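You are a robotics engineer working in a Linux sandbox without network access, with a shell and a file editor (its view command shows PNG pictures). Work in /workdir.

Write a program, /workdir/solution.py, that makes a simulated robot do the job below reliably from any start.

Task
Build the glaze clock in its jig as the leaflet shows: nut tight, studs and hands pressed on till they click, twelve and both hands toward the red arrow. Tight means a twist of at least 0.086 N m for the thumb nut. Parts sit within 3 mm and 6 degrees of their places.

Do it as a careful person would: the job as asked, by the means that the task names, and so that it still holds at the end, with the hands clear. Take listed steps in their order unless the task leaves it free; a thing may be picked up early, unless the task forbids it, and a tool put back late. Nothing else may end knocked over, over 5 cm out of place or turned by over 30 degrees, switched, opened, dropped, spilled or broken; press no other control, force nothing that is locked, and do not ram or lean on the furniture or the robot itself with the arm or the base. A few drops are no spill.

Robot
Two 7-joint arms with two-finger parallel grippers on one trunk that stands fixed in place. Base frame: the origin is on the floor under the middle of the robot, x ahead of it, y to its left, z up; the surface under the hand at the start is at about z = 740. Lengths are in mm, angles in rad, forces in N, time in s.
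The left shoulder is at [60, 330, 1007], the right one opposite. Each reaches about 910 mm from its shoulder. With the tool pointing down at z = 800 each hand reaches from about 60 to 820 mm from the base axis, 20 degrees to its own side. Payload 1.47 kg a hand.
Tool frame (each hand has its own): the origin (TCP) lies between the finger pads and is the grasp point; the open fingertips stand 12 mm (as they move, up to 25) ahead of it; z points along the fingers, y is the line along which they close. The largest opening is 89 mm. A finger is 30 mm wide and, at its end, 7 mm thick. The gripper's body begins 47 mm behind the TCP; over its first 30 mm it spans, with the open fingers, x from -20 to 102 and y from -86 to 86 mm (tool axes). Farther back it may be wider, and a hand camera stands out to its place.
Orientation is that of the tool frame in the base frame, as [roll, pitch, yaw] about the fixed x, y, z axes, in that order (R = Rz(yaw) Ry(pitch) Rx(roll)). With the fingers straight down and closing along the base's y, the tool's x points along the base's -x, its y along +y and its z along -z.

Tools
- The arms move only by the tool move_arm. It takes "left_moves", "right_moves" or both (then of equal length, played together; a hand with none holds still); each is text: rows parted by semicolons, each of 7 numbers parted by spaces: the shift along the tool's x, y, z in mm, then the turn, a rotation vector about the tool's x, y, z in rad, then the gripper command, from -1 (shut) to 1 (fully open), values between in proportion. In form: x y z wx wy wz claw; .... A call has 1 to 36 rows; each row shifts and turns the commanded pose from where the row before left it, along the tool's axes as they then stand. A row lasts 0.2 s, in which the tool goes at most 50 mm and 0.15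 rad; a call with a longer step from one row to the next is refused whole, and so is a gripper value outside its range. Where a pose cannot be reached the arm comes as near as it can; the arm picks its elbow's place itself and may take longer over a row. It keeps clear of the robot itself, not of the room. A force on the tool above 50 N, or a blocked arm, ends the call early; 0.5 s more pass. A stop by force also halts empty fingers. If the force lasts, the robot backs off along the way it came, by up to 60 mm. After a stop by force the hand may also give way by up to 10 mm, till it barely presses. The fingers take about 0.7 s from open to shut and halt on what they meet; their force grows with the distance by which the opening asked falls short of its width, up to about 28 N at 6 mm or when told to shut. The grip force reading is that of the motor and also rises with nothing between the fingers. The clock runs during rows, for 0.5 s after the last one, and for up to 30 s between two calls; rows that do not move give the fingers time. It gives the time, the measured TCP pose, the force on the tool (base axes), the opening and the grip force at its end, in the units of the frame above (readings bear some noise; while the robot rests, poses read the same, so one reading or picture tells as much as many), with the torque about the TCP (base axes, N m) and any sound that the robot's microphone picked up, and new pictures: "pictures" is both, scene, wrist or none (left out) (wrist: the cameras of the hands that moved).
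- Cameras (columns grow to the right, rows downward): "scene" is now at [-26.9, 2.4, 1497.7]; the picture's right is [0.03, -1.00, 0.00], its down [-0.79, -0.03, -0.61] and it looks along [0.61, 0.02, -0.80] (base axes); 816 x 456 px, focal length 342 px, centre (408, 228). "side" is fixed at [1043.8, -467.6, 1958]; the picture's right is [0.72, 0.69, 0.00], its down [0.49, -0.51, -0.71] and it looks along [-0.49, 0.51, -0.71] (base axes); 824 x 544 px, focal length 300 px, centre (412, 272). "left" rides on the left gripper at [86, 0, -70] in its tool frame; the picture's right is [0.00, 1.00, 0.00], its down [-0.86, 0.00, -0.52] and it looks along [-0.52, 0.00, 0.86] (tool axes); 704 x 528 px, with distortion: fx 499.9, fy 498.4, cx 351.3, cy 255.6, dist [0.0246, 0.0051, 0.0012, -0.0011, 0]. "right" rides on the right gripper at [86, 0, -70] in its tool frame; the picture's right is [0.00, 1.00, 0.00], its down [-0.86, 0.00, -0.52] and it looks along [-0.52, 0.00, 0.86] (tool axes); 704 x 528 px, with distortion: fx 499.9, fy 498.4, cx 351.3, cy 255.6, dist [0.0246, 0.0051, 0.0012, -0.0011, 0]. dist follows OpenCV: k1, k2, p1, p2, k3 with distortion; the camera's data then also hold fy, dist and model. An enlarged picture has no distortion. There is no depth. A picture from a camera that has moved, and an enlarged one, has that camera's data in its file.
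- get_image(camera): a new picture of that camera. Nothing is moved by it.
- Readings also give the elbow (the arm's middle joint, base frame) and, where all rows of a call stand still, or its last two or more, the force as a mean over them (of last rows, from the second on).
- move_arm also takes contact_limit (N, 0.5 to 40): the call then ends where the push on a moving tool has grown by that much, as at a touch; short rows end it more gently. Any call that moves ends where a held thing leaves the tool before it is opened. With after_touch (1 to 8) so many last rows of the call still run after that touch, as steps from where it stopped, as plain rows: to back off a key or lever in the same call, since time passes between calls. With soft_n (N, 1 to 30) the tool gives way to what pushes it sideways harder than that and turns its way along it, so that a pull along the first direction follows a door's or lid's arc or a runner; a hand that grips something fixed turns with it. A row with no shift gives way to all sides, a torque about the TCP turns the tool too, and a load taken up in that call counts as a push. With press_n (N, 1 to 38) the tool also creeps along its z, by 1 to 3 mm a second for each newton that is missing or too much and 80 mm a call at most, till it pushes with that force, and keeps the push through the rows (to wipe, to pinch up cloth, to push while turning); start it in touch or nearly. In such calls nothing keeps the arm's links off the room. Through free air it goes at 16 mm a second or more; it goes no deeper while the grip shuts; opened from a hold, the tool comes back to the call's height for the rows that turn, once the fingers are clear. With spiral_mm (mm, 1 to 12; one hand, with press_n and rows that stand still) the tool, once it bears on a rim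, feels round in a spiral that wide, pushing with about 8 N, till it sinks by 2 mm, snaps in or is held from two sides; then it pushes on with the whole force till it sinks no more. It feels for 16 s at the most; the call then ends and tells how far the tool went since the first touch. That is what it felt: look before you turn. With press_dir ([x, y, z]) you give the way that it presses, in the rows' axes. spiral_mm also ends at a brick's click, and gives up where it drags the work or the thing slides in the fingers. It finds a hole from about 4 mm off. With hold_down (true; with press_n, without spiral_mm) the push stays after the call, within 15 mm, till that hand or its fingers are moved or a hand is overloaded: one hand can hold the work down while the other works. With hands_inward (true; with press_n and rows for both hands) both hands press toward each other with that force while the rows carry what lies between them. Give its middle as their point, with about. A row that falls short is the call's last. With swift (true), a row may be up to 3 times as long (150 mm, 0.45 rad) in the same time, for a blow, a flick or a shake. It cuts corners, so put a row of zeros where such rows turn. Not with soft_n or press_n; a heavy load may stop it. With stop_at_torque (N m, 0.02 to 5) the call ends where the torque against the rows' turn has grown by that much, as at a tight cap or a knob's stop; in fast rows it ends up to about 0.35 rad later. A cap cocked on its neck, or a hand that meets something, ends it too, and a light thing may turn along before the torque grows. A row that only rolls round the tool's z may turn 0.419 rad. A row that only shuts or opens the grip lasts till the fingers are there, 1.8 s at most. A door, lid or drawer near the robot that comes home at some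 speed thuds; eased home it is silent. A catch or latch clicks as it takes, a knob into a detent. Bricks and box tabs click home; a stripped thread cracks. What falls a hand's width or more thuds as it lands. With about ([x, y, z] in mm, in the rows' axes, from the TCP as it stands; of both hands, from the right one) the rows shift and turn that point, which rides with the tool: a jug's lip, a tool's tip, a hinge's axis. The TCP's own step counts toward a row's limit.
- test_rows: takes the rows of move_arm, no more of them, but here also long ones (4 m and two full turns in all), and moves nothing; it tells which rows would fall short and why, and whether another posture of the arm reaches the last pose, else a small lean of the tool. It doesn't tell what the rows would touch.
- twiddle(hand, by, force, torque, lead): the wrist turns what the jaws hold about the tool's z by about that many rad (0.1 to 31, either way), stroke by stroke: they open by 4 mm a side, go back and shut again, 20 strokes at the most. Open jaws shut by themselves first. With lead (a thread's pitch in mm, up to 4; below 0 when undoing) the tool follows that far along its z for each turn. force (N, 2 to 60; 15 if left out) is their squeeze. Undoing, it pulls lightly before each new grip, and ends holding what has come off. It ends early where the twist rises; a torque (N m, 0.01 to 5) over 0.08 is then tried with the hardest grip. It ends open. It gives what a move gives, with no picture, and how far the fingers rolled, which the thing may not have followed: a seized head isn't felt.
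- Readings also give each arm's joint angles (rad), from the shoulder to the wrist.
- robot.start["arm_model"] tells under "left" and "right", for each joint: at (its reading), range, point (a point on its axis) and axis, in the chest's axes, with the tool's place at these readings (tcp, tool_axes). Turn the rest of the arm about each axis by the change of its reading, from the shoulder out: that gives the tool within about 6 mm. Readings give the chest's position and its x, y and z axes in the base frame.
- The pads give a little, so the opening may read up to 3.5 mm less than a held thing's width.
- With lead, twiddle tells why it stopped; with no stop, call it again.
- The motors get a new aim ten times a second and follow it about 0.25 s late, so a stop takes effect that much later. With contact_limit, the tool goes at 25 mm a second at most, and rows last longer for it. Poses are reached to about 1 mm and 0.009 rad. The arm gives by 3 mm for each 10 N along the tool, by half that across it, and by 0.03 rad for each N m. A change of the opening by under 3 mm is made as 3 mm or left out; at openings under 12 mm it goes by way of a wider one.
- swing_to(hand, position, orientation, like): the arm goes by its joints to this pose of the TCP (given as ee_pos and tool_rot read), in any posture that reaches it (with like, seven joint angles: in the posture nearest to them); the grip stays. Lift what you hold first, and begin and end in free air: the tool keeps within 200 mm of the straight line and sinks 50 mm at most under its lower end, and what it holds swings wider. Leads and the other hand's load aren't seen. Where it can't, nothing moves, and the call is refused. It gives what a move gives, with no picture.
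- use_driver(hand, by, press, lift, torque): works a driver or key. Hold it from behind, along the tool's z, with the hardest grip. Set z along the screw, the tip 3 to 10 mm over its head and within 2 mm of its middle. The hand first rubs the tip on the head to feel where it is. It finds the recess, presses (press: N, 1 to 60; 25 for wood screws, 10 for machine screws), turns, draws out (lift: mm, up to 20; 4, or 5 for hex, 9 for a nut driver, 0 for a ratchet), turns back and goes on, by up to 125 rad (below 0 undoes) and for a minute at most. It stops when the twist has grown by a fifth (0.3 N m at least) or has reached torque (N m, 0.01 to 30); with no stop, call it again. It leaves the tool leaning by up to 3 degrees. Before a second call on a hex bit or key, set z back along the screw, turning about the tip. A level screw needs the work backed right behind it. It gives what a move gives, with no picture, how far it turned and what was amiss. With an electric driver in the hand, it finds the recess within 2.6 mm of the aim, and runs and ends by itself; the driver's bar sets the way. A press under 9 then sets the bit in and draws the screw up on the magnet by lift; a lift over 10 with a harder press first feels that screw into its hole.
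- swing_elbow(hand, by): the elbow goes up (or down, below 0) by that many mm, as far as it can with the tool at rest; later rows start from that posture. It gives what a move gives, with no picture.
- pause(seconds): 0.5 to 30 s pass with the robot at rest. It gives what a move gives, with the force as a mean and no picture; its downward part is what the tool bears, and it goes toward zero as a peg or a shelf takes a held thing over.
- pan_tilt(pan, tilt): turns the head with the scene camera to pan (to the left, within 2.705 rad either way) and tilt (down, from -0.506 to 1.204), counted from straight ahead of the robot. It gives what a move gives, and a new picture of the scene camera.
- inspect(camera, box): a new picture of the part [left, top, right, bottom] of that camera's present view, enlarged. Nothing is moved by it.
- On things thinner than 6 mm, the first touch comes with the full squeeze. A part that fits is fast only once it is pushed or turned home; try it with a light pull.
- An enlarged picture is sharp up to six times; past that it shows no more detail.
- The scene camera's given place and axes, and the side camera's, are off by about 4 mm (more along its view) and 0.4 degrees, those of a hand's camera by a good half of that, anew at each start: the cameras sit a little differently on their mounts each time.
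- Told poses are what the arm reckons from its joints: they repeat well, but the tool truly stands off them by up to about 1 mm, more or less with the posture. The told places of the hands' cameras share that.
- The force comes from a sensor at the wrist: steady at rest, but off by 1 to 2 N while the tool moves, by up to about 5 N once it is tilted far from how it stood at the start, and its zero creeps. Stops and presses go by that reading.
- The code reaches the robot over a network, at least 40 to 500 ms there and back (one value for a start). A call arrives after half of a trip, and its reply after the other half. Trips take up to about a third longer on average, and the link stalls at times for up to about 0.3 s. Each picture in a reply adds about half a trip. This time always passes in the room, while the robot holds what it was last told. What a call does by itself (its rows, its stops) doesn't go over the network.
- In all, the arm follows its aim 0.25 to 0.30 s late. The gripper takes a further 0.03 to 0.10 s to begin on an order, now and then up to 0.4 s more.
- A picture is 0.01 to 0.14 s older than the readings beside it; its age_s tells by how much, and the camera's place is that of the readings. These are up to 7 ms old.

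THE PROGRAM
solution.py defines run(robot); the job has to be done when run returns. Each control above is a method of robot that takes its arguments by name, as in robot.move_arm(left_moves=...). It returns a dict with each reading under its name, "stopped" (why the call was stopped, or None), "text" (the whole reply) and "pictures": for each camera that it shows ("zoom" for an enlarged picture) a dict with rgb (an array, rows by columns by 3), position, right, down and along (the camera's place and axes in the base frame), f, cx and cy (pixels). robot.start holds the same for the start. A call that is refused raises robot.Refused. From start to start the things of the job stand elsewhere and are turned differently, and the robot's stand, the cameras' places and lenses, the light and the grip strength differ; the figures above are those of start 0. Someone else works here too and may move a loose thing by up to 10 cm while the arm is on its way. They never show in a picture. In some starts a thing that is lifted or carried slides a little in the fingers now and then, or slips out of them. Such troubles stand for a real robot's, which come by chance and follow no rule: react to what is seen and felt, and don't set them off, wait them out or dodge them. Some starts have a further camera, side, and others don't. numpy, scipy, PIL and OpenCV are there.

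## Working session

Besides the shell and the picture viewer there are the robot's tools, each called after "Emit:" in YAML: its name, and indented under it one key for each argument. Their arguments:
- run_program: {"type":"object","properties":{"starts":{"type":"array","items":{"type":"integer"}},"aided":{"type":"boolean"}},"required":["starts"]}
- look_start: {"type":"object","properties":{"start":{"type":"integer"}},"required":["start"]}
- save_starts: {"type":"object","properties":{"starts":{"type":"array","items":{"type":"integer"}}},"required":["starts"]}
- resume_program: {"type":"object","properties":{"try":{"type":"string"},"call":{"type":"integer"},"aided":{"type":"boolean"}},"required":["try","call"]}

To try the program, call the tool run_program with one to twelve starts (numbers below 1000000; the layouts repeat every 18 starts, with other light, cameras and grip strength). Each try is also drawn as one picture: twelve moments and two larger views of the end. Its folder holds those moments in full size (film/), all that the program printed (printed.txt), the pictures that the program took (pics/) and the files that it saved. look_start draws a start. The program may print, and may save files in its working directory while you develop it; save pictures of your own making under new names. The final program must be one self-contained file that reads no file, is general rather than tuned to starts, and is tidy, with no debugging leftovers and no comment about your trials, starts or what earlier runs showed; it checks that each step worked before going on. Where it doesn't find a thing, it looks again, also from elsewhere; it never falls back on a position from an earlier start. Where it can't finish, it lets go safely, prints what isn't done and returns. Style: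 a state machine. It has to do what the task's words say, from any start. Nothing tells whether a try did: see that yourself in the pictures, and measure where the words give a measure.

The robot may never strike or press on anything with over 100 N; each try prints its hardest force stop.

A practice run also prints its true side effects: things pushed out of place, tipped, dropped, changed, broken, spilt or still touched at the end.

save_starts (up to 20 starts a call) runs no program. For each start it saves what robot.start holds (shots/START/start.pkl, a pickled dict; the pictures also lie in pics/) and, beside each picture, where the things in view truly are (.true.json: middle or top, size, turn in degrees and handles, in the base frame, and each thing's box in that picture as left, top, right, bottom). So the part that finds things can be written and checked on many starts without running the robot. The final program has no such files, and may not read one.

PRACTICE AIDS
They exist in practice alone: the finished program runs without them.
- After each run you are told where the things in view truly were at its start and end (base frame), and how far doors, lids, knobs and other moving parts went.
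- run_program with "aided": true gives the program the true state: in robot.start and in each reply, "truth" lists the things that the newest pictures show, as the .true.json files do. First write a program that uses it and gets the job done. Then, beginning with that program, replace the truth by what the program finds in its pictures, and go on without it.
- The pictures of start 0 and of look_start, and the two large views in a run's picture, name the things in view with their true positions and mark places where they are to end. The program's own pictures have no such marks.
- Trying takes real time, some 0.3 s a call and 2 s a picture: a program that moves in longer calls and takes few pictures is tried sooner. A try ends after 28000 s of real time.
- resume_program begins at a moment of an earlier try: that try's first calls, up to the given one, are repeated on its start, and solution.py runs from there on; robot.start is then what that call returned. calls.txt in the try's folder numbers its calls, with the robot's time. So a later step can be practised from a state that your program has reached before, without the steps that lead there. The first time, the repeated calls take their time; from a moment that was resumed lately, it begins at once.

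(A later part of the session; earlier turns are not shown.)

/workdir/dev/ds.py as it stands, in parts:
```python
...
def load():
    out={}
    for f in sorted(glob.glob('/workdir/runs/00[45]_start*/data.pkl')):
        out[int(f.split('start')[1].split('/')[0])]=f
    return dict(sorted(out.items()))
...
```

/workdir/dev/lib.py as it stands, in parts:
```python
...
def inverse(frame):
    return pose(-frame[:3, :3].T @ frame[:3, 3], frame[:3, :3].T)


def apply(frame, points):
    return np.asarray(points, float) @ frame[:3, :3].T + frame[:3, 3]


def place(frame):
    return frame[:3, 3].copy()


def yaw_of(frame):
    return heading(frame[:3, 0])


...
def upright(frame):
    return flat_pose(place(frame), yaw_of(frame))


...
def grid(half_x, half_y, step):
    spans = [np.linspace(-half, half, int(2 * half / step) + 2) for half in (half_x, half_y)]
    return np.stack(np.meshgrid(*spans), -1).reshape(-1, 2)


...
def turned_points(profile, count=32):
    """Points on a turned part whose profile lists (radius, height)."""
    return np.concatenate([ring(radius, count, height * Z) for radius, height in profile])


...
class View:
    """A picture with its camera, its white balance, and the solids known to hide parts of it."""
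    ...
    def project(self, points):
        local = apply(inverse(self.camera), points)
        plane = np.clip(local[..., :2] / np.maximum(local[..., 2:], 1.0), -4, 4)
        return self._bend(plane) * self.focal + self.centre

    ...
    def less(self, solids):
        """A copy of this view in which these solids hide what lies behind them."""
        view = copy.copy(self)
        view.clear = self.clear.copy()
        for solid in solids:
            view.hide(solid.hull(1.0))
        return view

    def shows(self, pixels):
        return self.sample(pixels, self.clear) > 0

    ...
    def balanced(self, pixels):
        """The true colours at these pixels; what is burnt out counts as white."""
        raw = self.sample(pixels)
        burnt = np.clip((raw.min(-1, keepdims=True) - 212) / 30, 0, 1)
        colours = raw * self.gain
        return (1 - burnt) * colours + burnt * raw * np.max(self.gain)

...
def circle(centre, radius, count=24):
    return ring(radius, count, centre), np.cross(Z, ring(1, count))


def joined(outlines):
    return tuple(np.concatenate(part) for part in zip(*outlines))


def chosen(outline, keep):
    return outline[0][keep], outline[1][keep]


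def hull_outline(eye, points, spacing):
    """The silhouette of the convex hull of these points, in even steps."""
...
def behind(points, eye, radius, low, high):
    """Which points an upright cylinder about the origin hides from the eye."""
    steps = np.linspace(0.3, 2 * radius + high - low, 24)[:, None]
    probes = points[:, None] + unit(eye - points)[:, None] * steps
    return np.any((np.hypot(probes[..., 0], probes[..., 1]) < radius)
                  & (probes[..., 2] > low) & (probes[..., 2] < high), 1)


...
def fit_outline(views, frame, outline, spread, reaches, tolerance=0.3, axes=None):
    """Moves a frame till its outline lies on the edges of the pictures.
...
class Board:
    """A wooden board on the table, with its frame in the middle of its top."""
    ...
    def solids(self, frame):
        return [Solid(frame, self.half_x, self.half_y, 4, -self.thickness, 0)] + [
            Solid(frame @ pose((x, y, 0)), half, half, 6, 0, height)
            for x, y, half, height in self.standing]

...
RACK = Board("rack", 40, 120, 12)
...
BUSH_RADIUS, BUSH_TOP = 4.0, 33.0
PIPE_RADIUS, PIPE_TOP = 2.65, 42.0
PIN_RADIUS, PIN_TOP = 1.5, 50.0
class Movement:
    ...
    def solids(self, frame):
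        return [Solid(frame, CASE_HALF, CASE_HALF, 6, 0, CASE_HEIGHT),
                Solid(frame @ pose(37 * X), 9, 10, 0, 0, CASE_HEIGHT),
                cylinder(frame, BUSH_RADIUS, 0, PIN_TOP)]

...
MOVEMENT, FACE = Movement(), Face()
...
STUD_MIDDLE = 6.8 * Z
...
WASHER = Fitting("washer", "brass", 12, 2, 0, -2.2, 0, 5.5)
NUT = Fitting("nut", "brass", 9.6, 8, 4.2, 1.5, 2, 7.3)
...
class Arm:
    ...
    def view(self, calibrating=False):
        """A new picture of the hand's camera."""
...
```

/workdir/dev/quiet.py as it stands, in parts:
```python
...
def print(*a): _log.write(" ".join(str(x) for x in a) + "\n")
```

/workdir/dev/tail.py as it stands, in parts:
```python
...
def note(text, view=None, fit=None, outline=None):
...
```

View /tmp/m.png

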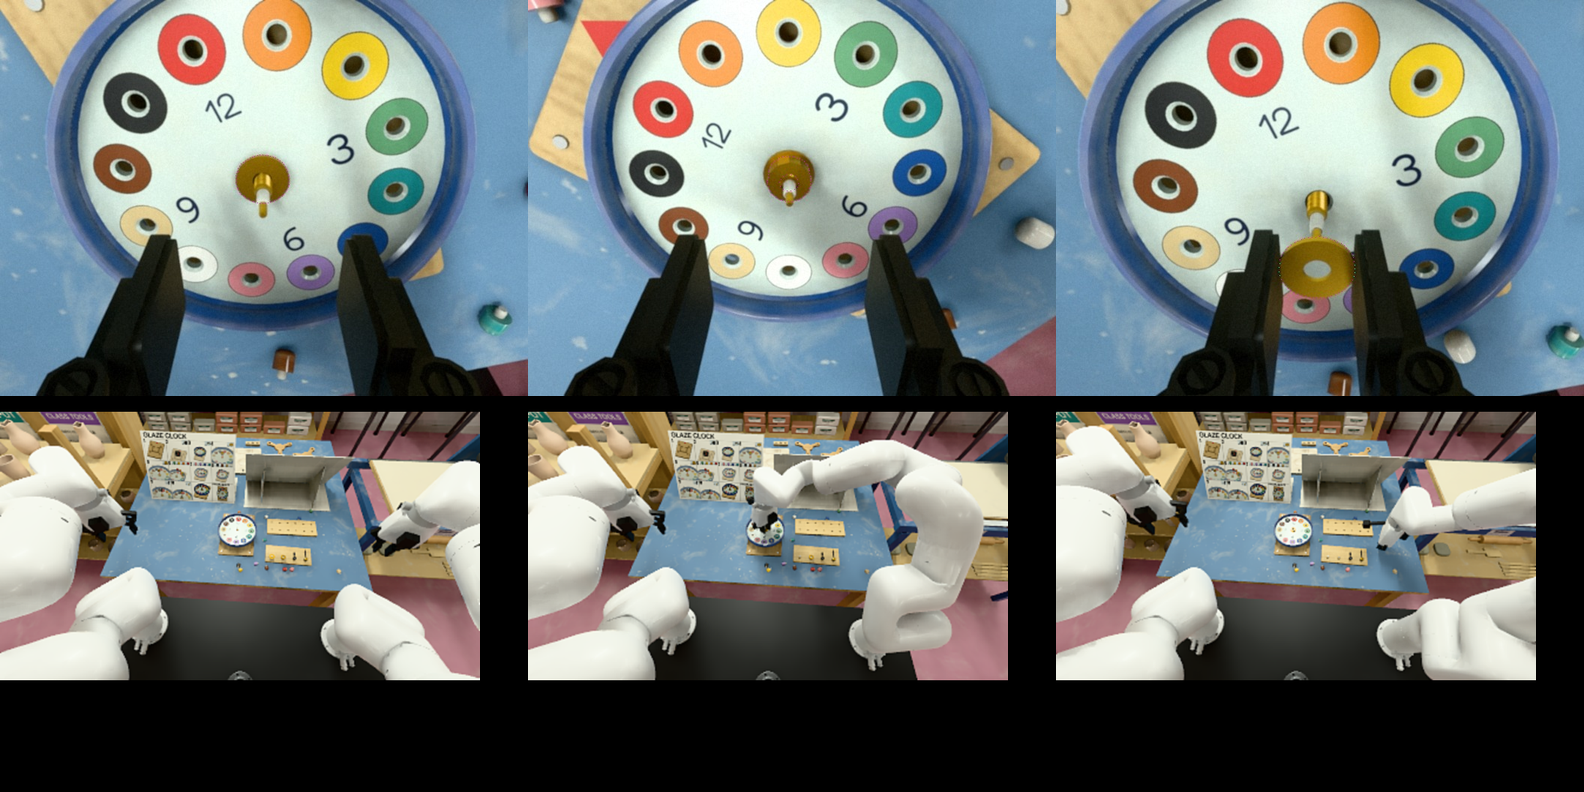

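```bash
cd /workdir && cat > dev/nv.py <<'EOF'
"""Loads the views saved by note()."""
import sys, glob, pickle; sys.path.insert(0, '/workdir/dev')
import lib; from lib import *
lib.note = lambda *a, **k: None
def nview(path):
    d = pickle.load(open(glob.glob(path if path.endswith('.pkl') else path + '*.pkl')[0], 'rb'))
    rgb = cv2.imdecode(d['png'], 1)
    v = View(dict(rgb=rgb, f=d['focal'][0], fy=d['focal'][1], cx=d['centre'][0], cy=d['centre'][1], dist=d['lens']), d['camera'], d['gain'])
    v.clear = cv2.imdecode(d['clear'], 0)
    return v, d['frame']
def crop(view, frame, outline, half=70, zoom=4, centre=None):
    c = view.project(place(frame) if centre is None else centre); x0, y0 = (c - half).astype(int)
    M = np.float32([[zoom, 0, -x0 * zoom + (zoom - 1) / 2], [0, zoom, -y0 * zoom + (zoom - 1) / 2]])
    im = cv2.warpAffine(view.rgb, M, (2 * half * zoom, 2 * half * zoom), flags=cv2.INTER_CUBIC)
    if outline is not None:
        pts = outline(apply(inverse(frame), place(view.camera)))[0]
        px = view.project(apply(frame, pts))
        for p, ok in zip((px - (x0, y0)) * zoom, view.shows(px)):
            cv2.circle(im, (int(p[0]), int(p[1])), 1, (255, 0, 255) if ok else (0, 255, 255), -1)
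    return im
def sheet(ims, cols, path='/tmp/m.png'):
    while len(ims) % cols: ims.append(np.zeros_like(ims[0]))
    cv2.imwrite(path, np.vstack([np.hstack(ims[i:i + cols]) for i in range(0, len(ims), cols)])[..., ::-1])
EOF
cat > /tmp/t.py <<'EOF'
import sys; sys.path.insert(0,'/workdir/dev')
from nv import *
np.set_printoptions(precision=2, suppress=True)
STAGES=((BUSH_RADIUS, 0, 10.0), (PIPE_RADIUS, 11, 19.3), (PIN_RADIUS, 20, 27.3))
def shaft(lowest):
    def outline(eye):
        parts=[]
        for i,(r,lo,hi) in enumerate(STAGES):
            if hi<lowest+3: continue
            o=hull_outline(eye,turned_points([(r,max(lo,lowest)),(r,hi)]),0.6)
            keep=o[0][:,2]>max(lo,lowest)+0.5
            for r2,lo2,hi2 in STAGES[i+1:]: keep&=~behind(o[0],eye,r2+0.6,lo2-1,hi2)
            parts.append(chosen(o,keep))
        return joined(parts)
    return outline
ims=[]
for r in ('008_start19','008_start20'):
  for tag,low,part in (('seated_face',0,None),('held_washer',0,WASHER),('held_nut',2,NUT),('check_nut',10,None)):
    v,fr=nview(f'/workdir/runs/{r}/*{tag}')
    _,face=nview(f'/workdir/runs/{r}/*seated_face')
    vv=v.less(part.solids(fr)) if part else v
    face=fit_outline([vv],upright(face),FACE.outline,[3,3,1,0,0,.08],[5,3,2,1,.5]).frame
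    f=fit_outline([vv],face,shaft(low),[1,1,0,0,0,0],[2,1,.5,.3])
    g=fit_outline([vv],face,shaft(low),[1,1,2,0,0,0],[2,1,.5,.3])
    print(r,tag,place(inverse(face)@f.frame),round(f.share,2),f.seen,'free z',place(inverse(face)@g.frame),'yaw',round(yaw_of(face),3),place(f.frame))
    ims.append(crop(vv,f.frame,shaft(low),48,4,place(f.frame)+12*Z))
sheet(ims,4)
# colours
for r in ('008_start19','008_start20'):
  for f in sorted(glob.glob(f'/workdir/runs/{r}/*located_green*.pkl'))[:2]:
    v,fr=nview(f); px=v.project(apply(fr,STUD_MIDDLE))+grid(10,10,2)
    hsv=cv2.cvtColor(np.float32(v.balanced(px))[None],cv2.COLOR_RGB2HSV)[0]; print(np.percentile(hsv,[15,50,85],axis=0).T, np.log(np.median(hsv[:,2])+.03))
v,fr=nview('/workdir/runs/008_start18/n002'); px=np.array([541,197])+grid(7,7,2)
hsv=cv2.cvtColor(np.float32(v.balanced(px))[None],cv2.COLOR_RGB2HSV)[0]; print(np.percentile(hsv,[15,50,85],axis=0).T, np.log(np.median(hsv[:,2])+.03))
f=fit_outline([v],fr,RACK.outline,[3,3,0,0,0,.03],[4,2,1]); 
for hx,hy in ((40,120),(42,120),(42,118),(42,122),(44,120),(43,119)):
    b=Board('r',hx,hy,12); f=fit_outline([v],fr,b.outline,[3,3,0,0,0,.03],[5,3,2,1,.6],0.5); print(hx,hy,f.share,place(f.frame))
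EOF
python /tmp/t.py
```

```text
008_start19 seated_face [-0.41 -0.2   0.  ] 0.42 36 free z [-0.33 -0.23  0.46] yaw 0.041 [663.36  98.99 774.55]
008_start19 held_washer [0.68 0.56 0.  ] 0.84 49 free z [ 0.06  0.82 -0.97] yaw 0.041 [664.08  99.73 774.8 ]
008_start19 held_nut [ 0.65 -1.07  0.  ] 0.79 57 free z [ 0.24 -0.87 -0.63] yaw 0.071 [666.19 100.66 774.54]
008_start19 check_nut [ 0.25 -0.99  0.  ] 0.97 37 free z [ 0.09 -0.69 -0.59] yaw 0.087 [665.12  99.84 774.5 ]
008_start20 seated_face [-0.1   1.01  0.  ] 0.67 36 free z [-0.09  1.    0.24] yaw -0.008 [465.58  50.45 774.13]
008_start20 held_washer [-0.26 -0.11  0.  ] 0.88 57 free z [-0.45 -0.29 -0.47] yaw -0.011 [465.76  49.79 774.35]
008_start20 held_nut [0.06 0.2  0.  ] 0.89 61 free z [-0.22 -0.05 -0.45] yaw -0.012 [466.35  50.03 774.39]
008_start20 check_nut [-0.64 -0.3   0.  ] 0.97 39 free z [-0.64 -0.28 -0.02] yaw 0.002 [465.32  49.31 774.61]
[[128.65 133.46 135.54]
 [  0.3    0.36   0.38]
 [  0.6    0.61   0.62]] -0.44554347
[[128.81 133.3  135.56]
 [  0.3    0.36   0.38]
 [  0.6    0.61   0.63]] -0.44557333
[[122.18 130.37 134.54]
 [  0.28   0.33   0.4 ]
 [  0.48   0.51   0.54]] -0.6218641
[[121.57 130.53 134.97]
 [  0.28   0.32   0.39]
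 [  0.48   0.5    0.56]] -0.6296938
[[126.04 131.35 136.14]
 [  0.27   0.33   0.38]
 [  0.49   0.56   0.58]] -0.5298953
40 120 0.4936708860759494 [ 665.01 -252.84  752.  ]
42 120 0.5 [ 663.01 -252.85  752.  ]
42 118 0.5063291139240507 [ 663.02 -250.85  752.  ]
42 122 0.5061728395061729 [ 663.01 -254.85  752.  ]
44 120 0.49382716049382713 [ 666.57 -252.83  752.  ]
43 119 0.625 [ 665.58 -251.84  752.  ]
```

```bash
cd /workdir && cat build.sh && wc -l src/*.py && cat src/00_head.py src/10_geometry.py src/20_views.py
```

```text
#!/bin/bash
# ./build.sh -> dev/lib.py and a logging solution.py; ./build.sh final -> the plain solution.py
cd /workdir; cat src/[0-9]*.py > dev/lib.py
cat dev/lib.py dev/tail.py $1 > solution.py
python -m py_compile solution.py
   16 src/00_head.py
  146 src/10_geometry.py
  217 src/20_views.py
  159 src/25_colours.py
   71 src/30_calibration.py
  308 src/40_parts.py
  150 src/50_bench.py
  232 src/60_arm.py
  163 src/70_crew.py
  245 src/75_handling.py
  406 src/80_job.py
 2113 total
"""Builds the glaze clock in its jig, as a state machine.

Lengths are in mm and angles in rad.  A pose is a 4 x 4 matrix in the base frame.
"""
import copy
import math
from collections import Counter
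from dataclasses import dataclass
from enum import Enum, auto
from itertools import product

import cv2
import numpy as np
from scipy.optimize import linear_sum_assignment
from scipy.spatial.transform import Rotation

# --------------------------------------------------------------------------
# Geometry
# --------------------------------------------------------------------------

X, Y, Z = np.eye(3)


def unit(v):
    v = np.asarray(v, float)
    return v / np.maximum(np.linalg.norm(v, axis=-1, keepdims=True), 1e-12)


def wrap(angle):
    return (angle + math.pi) % math.tau - math.pi


def turn(vector):
    """The rotation matrix of a rotation vector."""
    return cv2.Rodrigues(np.asarray(vector, float))[0]


def turn_vector(matrix):
    return Rotation.from_matrix(matrix).as_rotvec()


def turn_onto(a, b):
    """The least rotation that takes direction a to direction b."""
    axis = np.cross(a, b)
    return turn(unit(axis) * math.atan2(np.linalg.norm(axis), np.dot(a, b)))


def angle_between(a, b):
    return math.acos(np.clip(unit(a) @ unit(b), -1, 1))


def heading(v):
    return math.atan2(v[1], v[0])


def toward(angle):
    return np.array([math.cos(angle), math.sin(angle), 0.0])


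def pose(position=(0, 0, 0), rotation=np.eye(3)):
    matrix = np.eye(4)
    matrix[:3, :3], matrix[:3, 3] = rotation, position
    return matrix


def flat_pose(position, yaw):
    return pose(position, turn(yaw * Z))


def inverse(frame):
    return pose(-frame[:3, :3].T @ frame[:3, 3], frame[:3, :3].T)


def apply(frame, points):
    return np.asarray(points, float) @ frame[:3, :3].T + frame[:3, 3]


def place(frame):
    return frame[:3, 3].copy()


def yaw_of(frame):
    return heading(frame[:3, 0])


def shifted(frame, by):
    return pose(frame[:3, 3] + by, frame[:3, :3])


def lifted(frame, by):
    return shifted(frame, by * Z)


def upright(frame):
    return flat_pose(place(frame), yaw_of(frame))


def flat_distance(a, b):
    return math.hypot(a[0] - b[0], a[1] - b[1])


def pointing_down(yaw, pitch=0.0):
    """Tool axes with the camera's side toward yaw; a pitch swings the fingers to that side."""
    return turn(yaw * Z) @ np.diag([1.0, -1.0, -1.0]) @ turn(pitch * Y)


def grid(half_x, half_y, step):
    spans = [np.linspace(-half, half, int(2 * half / step) + 2) for half in (half_x, half_y)]
    return np.stack(np.meshgrid(*spans), -1).reshape(-1, 2)


def border(half_x, half_y, step):
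    points = grid(half_x, half_y, step)
    return points[(np.abs(points) > np.array([half_x, half_y]) - 0.1).any(1)]


def at_height(points, z):
    points = np.asarray(points, float)[..., :2]
    return np.concatenate([points, np.full_like(points[..., :1], z)], -1)


def ring(radius, count, centre=(0, 0, 0)):
    angle = (np.arange(count) + 0.5) * math.tau / count
    return np.asarray(centre, float) + radius * np.c_[np.cos(angle), np.sin(angle), 0 * angle]


def turned_points(profile, count=32):
    """Points on a turned part whose profile lists (radius, height)."""
    return np.concatenate([ring(radius, count, height * Z) for radius, height in profile])


@dataclass
class Solid:
    """A prism with rounded corners along the z of its frame; a cylinder is one, too."""
    frame: np.ndarray
    half_x: float
    half_y: float
    corner: float
    low: float
    high: float

    def distance(self, points):
        local = apply(inverse(self.frame), points)
        x = np.abs(local[..., 0]) - self.half_x + self.corner
        y = np.abs(local[..., 1]) - self.half_y + self.corner
        across = (np.hypot(np.maximum(x, 0), np.maximum(y, 0))
                  + np.minimum(np.maximum(x, y), 0) - self.corner)
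        along = np.maximum(local[..., 2] - self.high, self.low - local[..., 2])
        return (np.hypot(np.maximum(across, 0), np.maximum(along, 0))
                + np.minimum(np.maximum(across, along), 0))

    def hull(self, margin=0.0):
        x, y = self.half_x - self.corner, self.half_y - self.corner
        centres = {(i * x, j * y, z) for i in (-1, 1) for j in (-1, 1) for z in (self.low, self.high)}
        return apply(self.frame, np.concatenate([ring(self.corner + margin, 16, centre)
                                                 for centre in sorted(centres)]))


def cylinder(frame, radius, low, high):
    return Solid(frame, radius, radius, radius, low, high)



# --------------------------------------------------------------------------
# Pictures, and fitting outlines to them
# --------------------------------------------------------------------------

def told_camera(picture):
    axes = np.array([picture["right"], picture["down"], picture["along"]], float).T
    return pose(picture["position"], Rotation.from_matrix(axes).as_matrix())


class View:
    """A picture with its camera, its white balance, and the solids known to hide parts of it."""

    def __init__(self, picture, camera=None, gain=1.0):
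        self.rgb = np.ascontiguousarray(picture["rgb"], np.uint8)
        self.smooth = cv2.GaussianBlur(self.rgb.astype(np.float32), (0, 0), 1.0)
        self.camera = told_camera(picture) if camera is None else camera
        self.gain = gain
        self.focal = np.array([picture["f"], picture.get("fy", picture["f"])], float)
        self.centre = np.array([picture["cx"], picture["cy"]], float)
        self.lens = np.array(picture.get("dist", np.zeros(5)), float)
        self.size = np.array(self.rgb.shape[1::-1])
        self.clear = np.zeros(self.rgb.shape[:2], np.uint8)
        self.clear[3:-3, 3:-3] = 1

    def project(self, points):
        local = apply(inverse(self.camera), points)
        plane = np.clip(local[..., :2] / np.maximum(local[..., 2:], 1.0), -4, 4)
        return self._bend(plane) * self.focal + self.centre

    def _bend(self, plane):
        if not self.lens.any():
            return plane
        k1, k2, p1, p2, k3 = self.lens
        x, y = plane[..., 0], plane[..., 1]
        r2 = x * x + y * y
        gain = 1 + r2 * (k1 + r2 * (k2 + r2 * k3))
        return np.stack([x * gain + 2 * p1 * x * y + p2 * (r2 + 2 * x * x),
                         y * gain + p1 * (r2 + 2 * y * y) + 2 * p2 * x * y], -1)

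    def ray(self, pixels):
        bent = (np.asarray(pixels, float) - self.centre) / self.focal
        plane = bent
        for _ in range(4):
            plane = plane + bent - self._bend(plane)
        return np.concatenate([plane, np.ones_like(plane[..., :1])], -1) @ self.camera[:3, :3].T

    def slide(self, points, z):
        """Moves points along their lines of sight to that height."""
        eye = place(self.camera)
        rays = np.asarray(points, float) - eye
        return eye + rays * ((z - eye[2]) / rays[..., 2:])

    def scale(self, point):
        """Pixels to a millimetre at that point."""
        return self.focal[0] / max(apply(inverse(self.camera), point)[2], 1.0)

    def hide(self, points):
        """Marks the pixels behind the convex hull of these points as not to be used."""
        hull = cv2.convexHull(np.clip(self.project(points), -9999, 9999).astype(np.int32))
        cv2.fillConvexPoly(self.clear, hull, 0)

    def less(self, solids):
        """A copy of this view in which these solids hide what lies behind them."""
        view = copy.copy(self)
        view.clear = self.clear.copy()
        for solid in solids:
            view.hide(solid.hull(1.0))
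        return view

    def shows(self, pixels):
        return self.sample(pixels, self.clear) > 0

    def sample(self, pixels, image=None):
        """Interpolates the smoothed picture, or another of its size, at these pixels."""
        image = self.smooth if image is None else image
        flat = (pixels.reshape(-1, 2) - 0.5).astype(np.float32)
        count = len(flat)
        grid = np.concatenate([flat, np.zeros((1024 - count % 1024, 2), np.float32)])
        values = cv2.remap(image, grid.reshape(-1, 1024, 2), None, cv2.INTER_LINEAR,
                           borderMode=cv2.BORDER_REPLICATE)
        return values.reshape(len(grid), -1)[:count].reshape(pixels.shape[:-1] + image.shape[2:])

    def balanced(self, pixels):
        """The true colours at these pixels; what is burnt out counts as white."""
        raw = self.sample(pixels)
        burnt = np.clip((raw.min(-1, keepdims=True) - 212) / 30, 0, 1)
        colours = raw * self.gain
        return (1 - burnt) * colours + burnt * raw * np.max(self.gain)

    def colours(self, points):
        return self.balanced(self.project(points))


def line(start, end, count):
    """An outline is a pair of arrays: its points, and its direction at each."""
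    start, end = np.array(start, float), np.array(end, float)
    return np.linspace(start, end, count), np.tile(unit(end - start), (count, 1))


def circle(centre, radius, count=24):
    return ring(radius, count, centre), np.cross(Z, ring(1, count))


def joined(outlines):
    return tuple(np.concatenate(part) for part in zip(*outlines))


def chosen(outline, keep):
    return outline[0][keep], outline[1][keep]


def hull_outline(eye, points, spacing):
    """The silhouette of the convex hull of these points, in even steps."""
    sight = unit(points.mean(0) - eye)
    across = unit(np.cross(sight, Z if abs(sight[2]) < 0.9 else X))
    local = (points - eye) @ np.c_[across, np.cross(sight, across), sight]
    flat = local[:, :2] / local[:, 2:] * local[:, 2].mean()
    order = cv2.convexHull(np.float32(flat), returnPoints=False)[:, 0]
    order = np.append(order, order[0])
    run = np.r_[0, np.cumsum(np.linalg.norm(np.diff(flat[order], axis=0), axis=1))]
    stops = np.arange(spacing / 2, run[-1], spacing)

    def at(distances):
        return np.stack([np.interp(distances, run, points[order, i]) for i in range(3)], 1)

    return at(stops), unit(at(stops + 0.2) - at(stops - 0.2))


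def behind(points, eye, radius, low, high):
    """Which points an upright cylinder about the origin hides from the eye."""
    steps = np.linspace(0.3, 2 * radius + high - low, 24)[:, None]
    probes = points[:, None] + unit(eye - points)[:, None] * steps
    return np.any((np.hypot(probes[..., 0], probes[..., 1]) < radius)
                  & (probes[..., 2] > low) & (probes[..., 2] < high), 1)


def outline_pixels(view, frame, outline):
    """Where an outline falls in the picture, and the unit normals to it there."""
    points, directions = outline
    pixels = view.project(apply(frame, points))
    along = unit(view.project(apply(frame, points + 0.05 * directions)) - pixels)
    return pixels, np.c_[along[:, 1], -along[:, 0]]


def find_edges(view, pixels, normals, reach):
    """Offsets along the normals to the nearest strong change of colour, and its strength."""
    step = 0.5
    offsets = np.arange(-reach - 1.5, reach + 1.6, step)
    profile = view.sample(pixels[:, None] + offsets[None, :, None] * normals[:, None])
    change = np.linalg.norm(profile[:, 4:] - profile[:, :-4], axis=2)
    offsets = offsets[2:-2]
    peak = (change[:, 1:-1] >= change[:, :-2]) & (change[:, 1:-1] > change[:, 2:])
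    merit = np.sqrt(change[:, 1:-1]) * peak * np.exp(-0.5 * (offsets[1:-1] / reach) ** 2)
    best, rows = merit.argmax(1) + 1, np.arange(len(pixels))
    before, top, after = change[rows, best - 1], change[rows, best], change[rows, best + 1]
    fine = 0.5 * (before - after) / np.minimum(before - 2 * top + after, -1e-6)
    return offsets[best] + step * np.clip(fine, -1, 1), top * (merit.max(1) > 0)


@dataclass
class Fit:
    frame: np.ndarray
    share: float          # the part of the outline in view that lies on edges
    seen: int             # the number of outline points in view


def nudged(frame, change, axes):
    return pose(place(frame) + axes @ change[:3], turn(axes @ change[3:]) @ frame[:3, :3])


def edge_equations(view, frame, outline, reach, free, axes):
    """For each outline point in view: mm to its edge, their rates of change, trust, pixel size."""
    outline = outline(apply(inverse(frame), place(view.camera)))
    pixels, normals = outline_pixels(view, frame, outline)
    keep = view.shows(pixels)
    if keep.sum() < 3:
        return np.zeros(0), np.zeros((0, len(free))), np.zeros(0), np.zeros(0)
    points, pixels, normals = outline[0][keep], pixels[keep], normals[keep]
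    scale = view.scale(apply(frame, points.mean(0)))
    offsets, strength = find_edges(view, pixels, normals, max(reach * scale, 1.5))
    slopes = [np.sum(normals * (view.project(apply(nudged(frame, step, axes), points)) - pixels), 1)
              for step in 1e-4 * np.eye(6)[free]]
    return (offsets / scale, np.stack(slopes, 1) / (1e-4 * scale),
            np.clip((strength - 3) / 10, 0, 1), np.full(len(points), 1 / scale))


def fit_outline(views, frame, outline, spread, reaches, tolerance=0.3, axes=None):
    """Moves a frame till its outline lies on the edges of the pictures.

    outline(eye) gives the outline in the frame's own axes, spread the doubt about its three
    shifts and three turns along these or other axes (0 fixes one), and reaches how far to
    search in each round.
    """
    axes = frame[:3, :3] if axes is None else axes
    spread = np.array(spread, float)
    free = np.flatnonzero(spread > 0)
    prior = 1 / spread[free] ** 2
    total = np.zeros(6)
    fit = Fit(frame, 0.0, 0)
    for reach in reaches:
        offsets, slopes, trust, pixel = joined(
            [edge_equations(view, fit.frame, outline, reach, free, axes) for view in views])
        if len(offsets) < 8:
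            return Fit(frame, 0.0, len(offsets))
        noise = np.maximum(0.25 * reach, 0.5 * pixel)
        change = np.zeros(len(free))
        for width in (4.0, 2.5, 1.5, 1.0, 1.0):
            miss = (offsets - slopes @ change) / (width * noise)
            weight = trust / (1 + miss ** 2) ** 2 / noise ** 2 * min(1.0, 40 / len(offsets))
            change = np.linalg.solve(slopes.T @ (slopes * weight[:, None]) + np.diag(prior),
                                     slopes.T @ (weight * offsets) - prior * total[free])
        total[free] += change
        close = np.abs(offsets - slopes @ change) < np.maximum(tolerance, pixel)
        fit = Fit(nudged(frame, total, axes), float(np.mean(close & (trust > 0.3))), len(offsets))
    return fit
```

```bash
cd /workdir && cat src/25_colours.py src/30_calibration.py
```

```text
# --------------------------------------------------------------------------
# Colours, and finding things by them in a plan view
# --------------------------------------------------------------------------

HOURS = ("red", "orange", "yellow", "green", "teal", "blue",
         "purple", "pink", "white", "tan", "brown", "black")
TABLE_COLOUR = np.array([0.36, 0.50, 0.61])

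# Hue (degrees), saturation and log brightness, then how much each of the three varies.
PAINTS = {
    "red": (9, .79, -.6, 5, .15, .4), "orange": (33, .79, -.3, 4, .12, .25),
    "yellow": (50, .78, -.25, 4, .13, .3), "green": (130, .34, -.65, 20, .11, .35),
    "teal": (178, .62, -.72, 6, .18, .35), "blue": (215, .70, -.7, 3, .14, .4),
    "purple": (264, .28, -.4, 10, .06, .3), "pink": (-1, .31, -.3, 8, .07, .3),
    "white": (90, .04, -.15, 60, .05, .25), "tan": (45, .34, -.33, 4, .07, .3),
    "brown": (28, .62, -.95, 5, .17, .3), "black": (45, .2, -1.7, 40, .22, .4),
    "table": (206, .41, -.5, 3, .06, .2), "shadow": (205, .45, -.9, 5, .09, .35),
    "smear": (202, .24, -.35, 6, .09, .18),
    "brass": (46, .80, -.55, 5, .15, .5), "wood": (44, .40, -.15, 8, .14, .4),
    "grey": (90, .04, -.45, 60, .08, .35), "case": (200, .08, -1.5, 60, .14, .55),
}
BACKGROUND = ("table", "shadow", "smear")


def table_gain(picture):
    """The gains that give the blue table in this picture its true colour."""
    rgb = picture["rgb"][::4, ::4].reshape(-1, 3).astype(float)
    ratio = (rgb[:, 0] + 12) / (rgb[:, 2] + 12)
    blue = (ratio > 0.4) & (ratio < 0.86) & (rgb.mean(1) > 55) & (rgb[:, 1] > rgb[:, 0])
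    if blue.mean() < 0.03:
        return None
    return TABLE_COLOUR / np.median(rgb[blue], 0)


class Tones:
    """Tells how well each of many balanced colours agrees with a paint."""

    def __init__(self, colours):
        hsv = cv2.cvtColor(np.float32(colours).reshape(-1, 1, 3), cv2.COLOR_RGB2HSV)
        hue, saturation, value = np.moveaxis(hsv.reshape(np.shape(colours)), -1, 0)
        self.a, self.b = saturation * np.cos(np.radians(hue)), saturation * np.sin(np.radians(hue))
        self.brightness = np.log(value + 0.03)
        self.known = {}

    def like(self, paint):
        if paint not in self.known:
            hue, saturation, brightness, by_hue, by_saturation, by_brightness = PAINTS[paint]
            cos, sin = math.cos(math.radians(hue)), math.sin(math.radians(hue))
            across = (self.b * cos - self.a * sin) / (0.02 + saturation * math.radians(by_hue))
            along = (self.a * cos + self.b * sin - saturation) / by_saturation
            light = (self.brightness - brightness) / by_brightness
            self.known[paint] = np.exp(-0.5 * (across ** 2 + along ** 2 + light ** 2))
            if paint in ("black", "case"):
                self.known[paint] += np.clip((-1.45 - self.brightness) / 0.4, 0, 1)
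        return self.known[paint]

    def chance(self, paint, rivals=BACKGROUND):
        """The chance that a colour is this paint, and neither a rival nor something unknown."""
        others = sum(self.like(rival) for rival in rivals if rival != paint)
        return self.like(paint) / (self.like(paint) + others + 0.01)

    def bare_table(self):
        table = sum(self.like(paint) for paint in BACKGROUND)
        return table / (table + self.like("blue") + self.like("white") + 0.003)


class Plan:
    """Pictures laid onto a level plane; rows run along x and columns along y."""

    def __init__(self, views, low, high, z, cell):
        self.views, self.low, self.cell = views, np.array([low[0], low[1], z], float), cell
        x, y = np.meshgrid(np.arange(low[0], high[0], cell), np.arange(low[1], high[1], cell),
                           indexing="ij")
        self.points = np.dstack([x, y, np.full_like(x, z)]).astype(float)
        colours = np.zeros(self.points.shape, np.float32)
        self.seen = np.zeros(x.shape, bool)
        for view in views:
            pixels = view.project(self.points)
            fresh = view.shows(pixels) & ~self.seen
            colours[fresh] = view.balanced(pixels[fresh])
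            self.seen |= fresh
        self.tones = Tones(colours)

    @classmethod
    def around(cls, views, centre, half, cell=1.0):
        return cls(views, centre[:2] - half, centre[:2] + half, centre[2], cell)

    def index(self, points):
        cells = np.rint((np.asarray(points)[..., :2] - self.low[:2]) / self.cell).astype(int)
        cells = np.clip(cells, 0, np.array(self.seen.shape) - 1)
        return cells[..., 0], cells[..., 1]

    def layer(self, name):
        """How much each cell looks like a paint, like bare table, or dark."""
        if name == "table":
            return self.tones.bare_table() * self.seen
        if name == "dark":
            return np.clip((-1.0 - self.tones.brightness) / 0.3, 0, 1) * self.seen
        return self.tones.chance(name) * self.seen

    def disc_mean(self, layer, radius):
        span = np.arange(-math.ceil(radius / self.cell), math.ceil(radius / self.cell) + 1)
        disc = np.float32(np.hypot(*np.meshgrid(span, span)) * self.cell <= radius)
        return cv2.filter2D(np.float32(layer), -1, disc / disc.sum(),
                            borderType=cv2.BORDER_CONSTANT)

    def spots(self, layer, inner, gap, outer):
        """Scores round spots: the mean within inner, less the mean from gap to outer."""
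        ring = (self.disc_mean(layer, outer) * outer ** 2
                - self.disc_mean(layer, gap) * gap ** 2) / (outer ** 2 - gap ** 2)
        return self.disc_mean(layer, inner) - ring

    def peaks(self, score, count, apart):
        score, found = score.copy(), []
        for _ in range(count):
            best = np.unravel_index(score.argmax(), score.shape)
            found.append((self.points[best].copy(), float(score[best])))
            score[np.linalg.norm(self.points - self.points[best], axis=2) < apart] = -9
        return found

    def covered(self, points):
        """The cells that the convex hull of these points stands on or hides."""
        points = np.concatenate([self.views[0].slide(points, self.low[2]), points])
        cells = np.rint((points[:, 1::-1] - self.low[1::-1]) / self.cell).astype(np.int32)
        mask = np.zeros(self.seen.shape, np.uint8)
        return cv2.fillConvexPoly(mask, cv2.convexHull(cells), 1) > 0

    def match(self, template, yaws, blur, allowed=True):
        """The level pose and the score (1 at best) with which a template suits the plan best.

        A template lists (layer, points, weight): the mean of the layer over those points counts
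        with that weight.
        """
        pad = int(max(np.hypot(*np.transpose(points)[:2]).max()
                      for _, points, _ in template) / self.cell) + 2
        layers = [np.pad(cv2.GaussianBlur(np.float32(self.layer(name)), (0, 0), blur / self.cell),
                         pad) for name, _, _ in template]
        rows, columns = self.seen.shape
        full = sum(max(weight, 0) for _, _, weight in template)
        best = None, -9.0
        for yaw in yaws:
            score = np.zeros((rows, columns), np.float32)
            for layer, (_, points, weight) in zip(layers, template):
                cells = np.asarray(points, float)[:, :2] @ turn(yaw * Z)[:2, :2].T / self.cell
                total = np.zeros_like(score)
                for row, column in np.rint(cells).astype(int) + pad:
                    total += layer[row:row + rows, column:column + columns]
                score += weight / full / len(points) * total
            score = np.where(allowed, score, -9)
            at = np.unravel_index(score.argmax(), score.shape)
            if score[at] > best[1]:
                best = flat_pose(self.points[at], yaw), float(score[at])
        return best


def all_yaws(degrees):
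    return np.radians(np.arange(0, 360, degrees))

# --------------------------------------------------------------------------
# The gripper, and where its camera really sits
# --------------------------------------------------------------------------

FULL_OPENING = 89.0
FINGER_HALF_WIDTH = 16.0
FINGER_THICKNESS = 7.0
CAMERA_LOOK = math.asin(0.5172)
NOMINAL_MOUNT = pose((85.65, 0, -70.3), turn(-CAMERA_LOOK * Y) @ turn(math.pi / 2 * Z))


def tip_ahead(opening):
    """How far the fingertips stand ahead of the TCP at this opening."""
    return math.sqrt(55.0 ** 2 - (opening / 2 - 9.0) ** 2) - 30.0


def finger_corners(opening, side):
    """Points in the tool frame whose convex hull holds one finger."""
    return np.array([(x, side * (opening / 2 + out), tip_ahead(opening) - back)
                     for x in (-FINGER_HALF_WIDTH, FINGER_HALF_WIDTH)
                     for out, back in ((0, 0), (FINGER_THICKNESS, 0), (0, 60), (24, 60))])


def hand_points(opening, fine=True):
    """Points on the fingers, the gripper's body, its camera and the wrist, in the tool frame."""
    tip, inner = tip_ahead(opening), opening / 2
    across = np.linspace(-FINGER_HALF_WIDTH, FINGER_HALF_WIDTH, 9 if fine else 3)
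    points = [(x, side * (inner + out), tip) for side in (-1, 1) for x in across
              for out in (0, FINGER_THICKNESS / 2, FINGER_THICKNESS)]
    points += [(x, side * (inner + out), tip - back) for side in (-1, 1) for x in across[::2]
               for back in ((4, 8, 13, 20, 30, 45) if fine else (45,))
               for out in (0, FINGER_THICKNESS + 0.2 * back)]
    points += [(x, side * (inner + 42), z) for side in (-1, 1) for x in (-20, 20) for z in (-47, -80)]
    points += [(x, y, z) for x in (70, 103) for y in (-22, 22) for z in (-47, -90)]
    points += [(-70, y, z) for y in (-20, 20) for z in (-85, -150)]
    points += [55 * toward(yaw) + z * Z for yaw in np.arange(8) * math.tau / 8
               for z in (-77, -170, -280)]
    return np.array(points)


def finger_outline(side):
    """The straight edges of a fully open finger, as its own camera sees them."""
    pad, back = side * FULL_OPENING / 2, side * (FULL_OPENING / 2 + 6.46)
    return joined([line((-9.5, pad, 10.8), (11.5, pad, 10.8), 14),
                   line((-14.5, pad, 5), (-14.5, pad, -9), 12),
                   line((16.5, back, 7), (16.5, back, -3), 12),
                   line((14, pad + side * 3.5, 11.8), (14, pad + side * 6, 11.8), 5)])


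def find_mount(picture):
    """The camera's pose in the tool frame, from a picture of the open fingers."""
    view = View(picture, NOMINAL_MOUNT)
    shade = np.log(view.smooth.max(2) + 10)
    shifts = np.stack(np.meshgrid(*[np.arange(-28.0, 29.0)] * 2), -1).reshape(-1, 1, 2)
    found = []
    for side in (-1, 1):
        pixels, normals = outline_pixels(view, np.eye(4), finger_outline(side))
        contrast = (view.sample(pixels + shifts + 1.5 * normals, shade)
                    - view.sample(pixels + shifts - 1.5 * normals, shade))
        shift = shifts[np.minimum(np.abs(contrast), 0.8).mean(1).argmax()]
        found.append((finger_outline(side)[0][26:], pixels[26:] + shift))
    points, pixels = joined(found)
    across = np.eye(3) - np.einsum("ni,nj->nij", *[unit(view.ray(pixels))] * 2)
    eye = np.linalg.solve(across.sum(0), np.einsum("nij,nj->i", across, points))
    view.camera = pose(eye, NOMINAL_MOUNT[:3, :3])
    both = joined([finger_outline(-1), finger_outline(1)])
    fit = fit_outline([view], np.eye(4), lambda _: both, [2, 2, 2, .004, .004, .004],
                      [0.8, 0.5, 0.3, 0.3], tolerance=0.15)
    return inverse(fit.frame) @ view.camera, fit.share
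```

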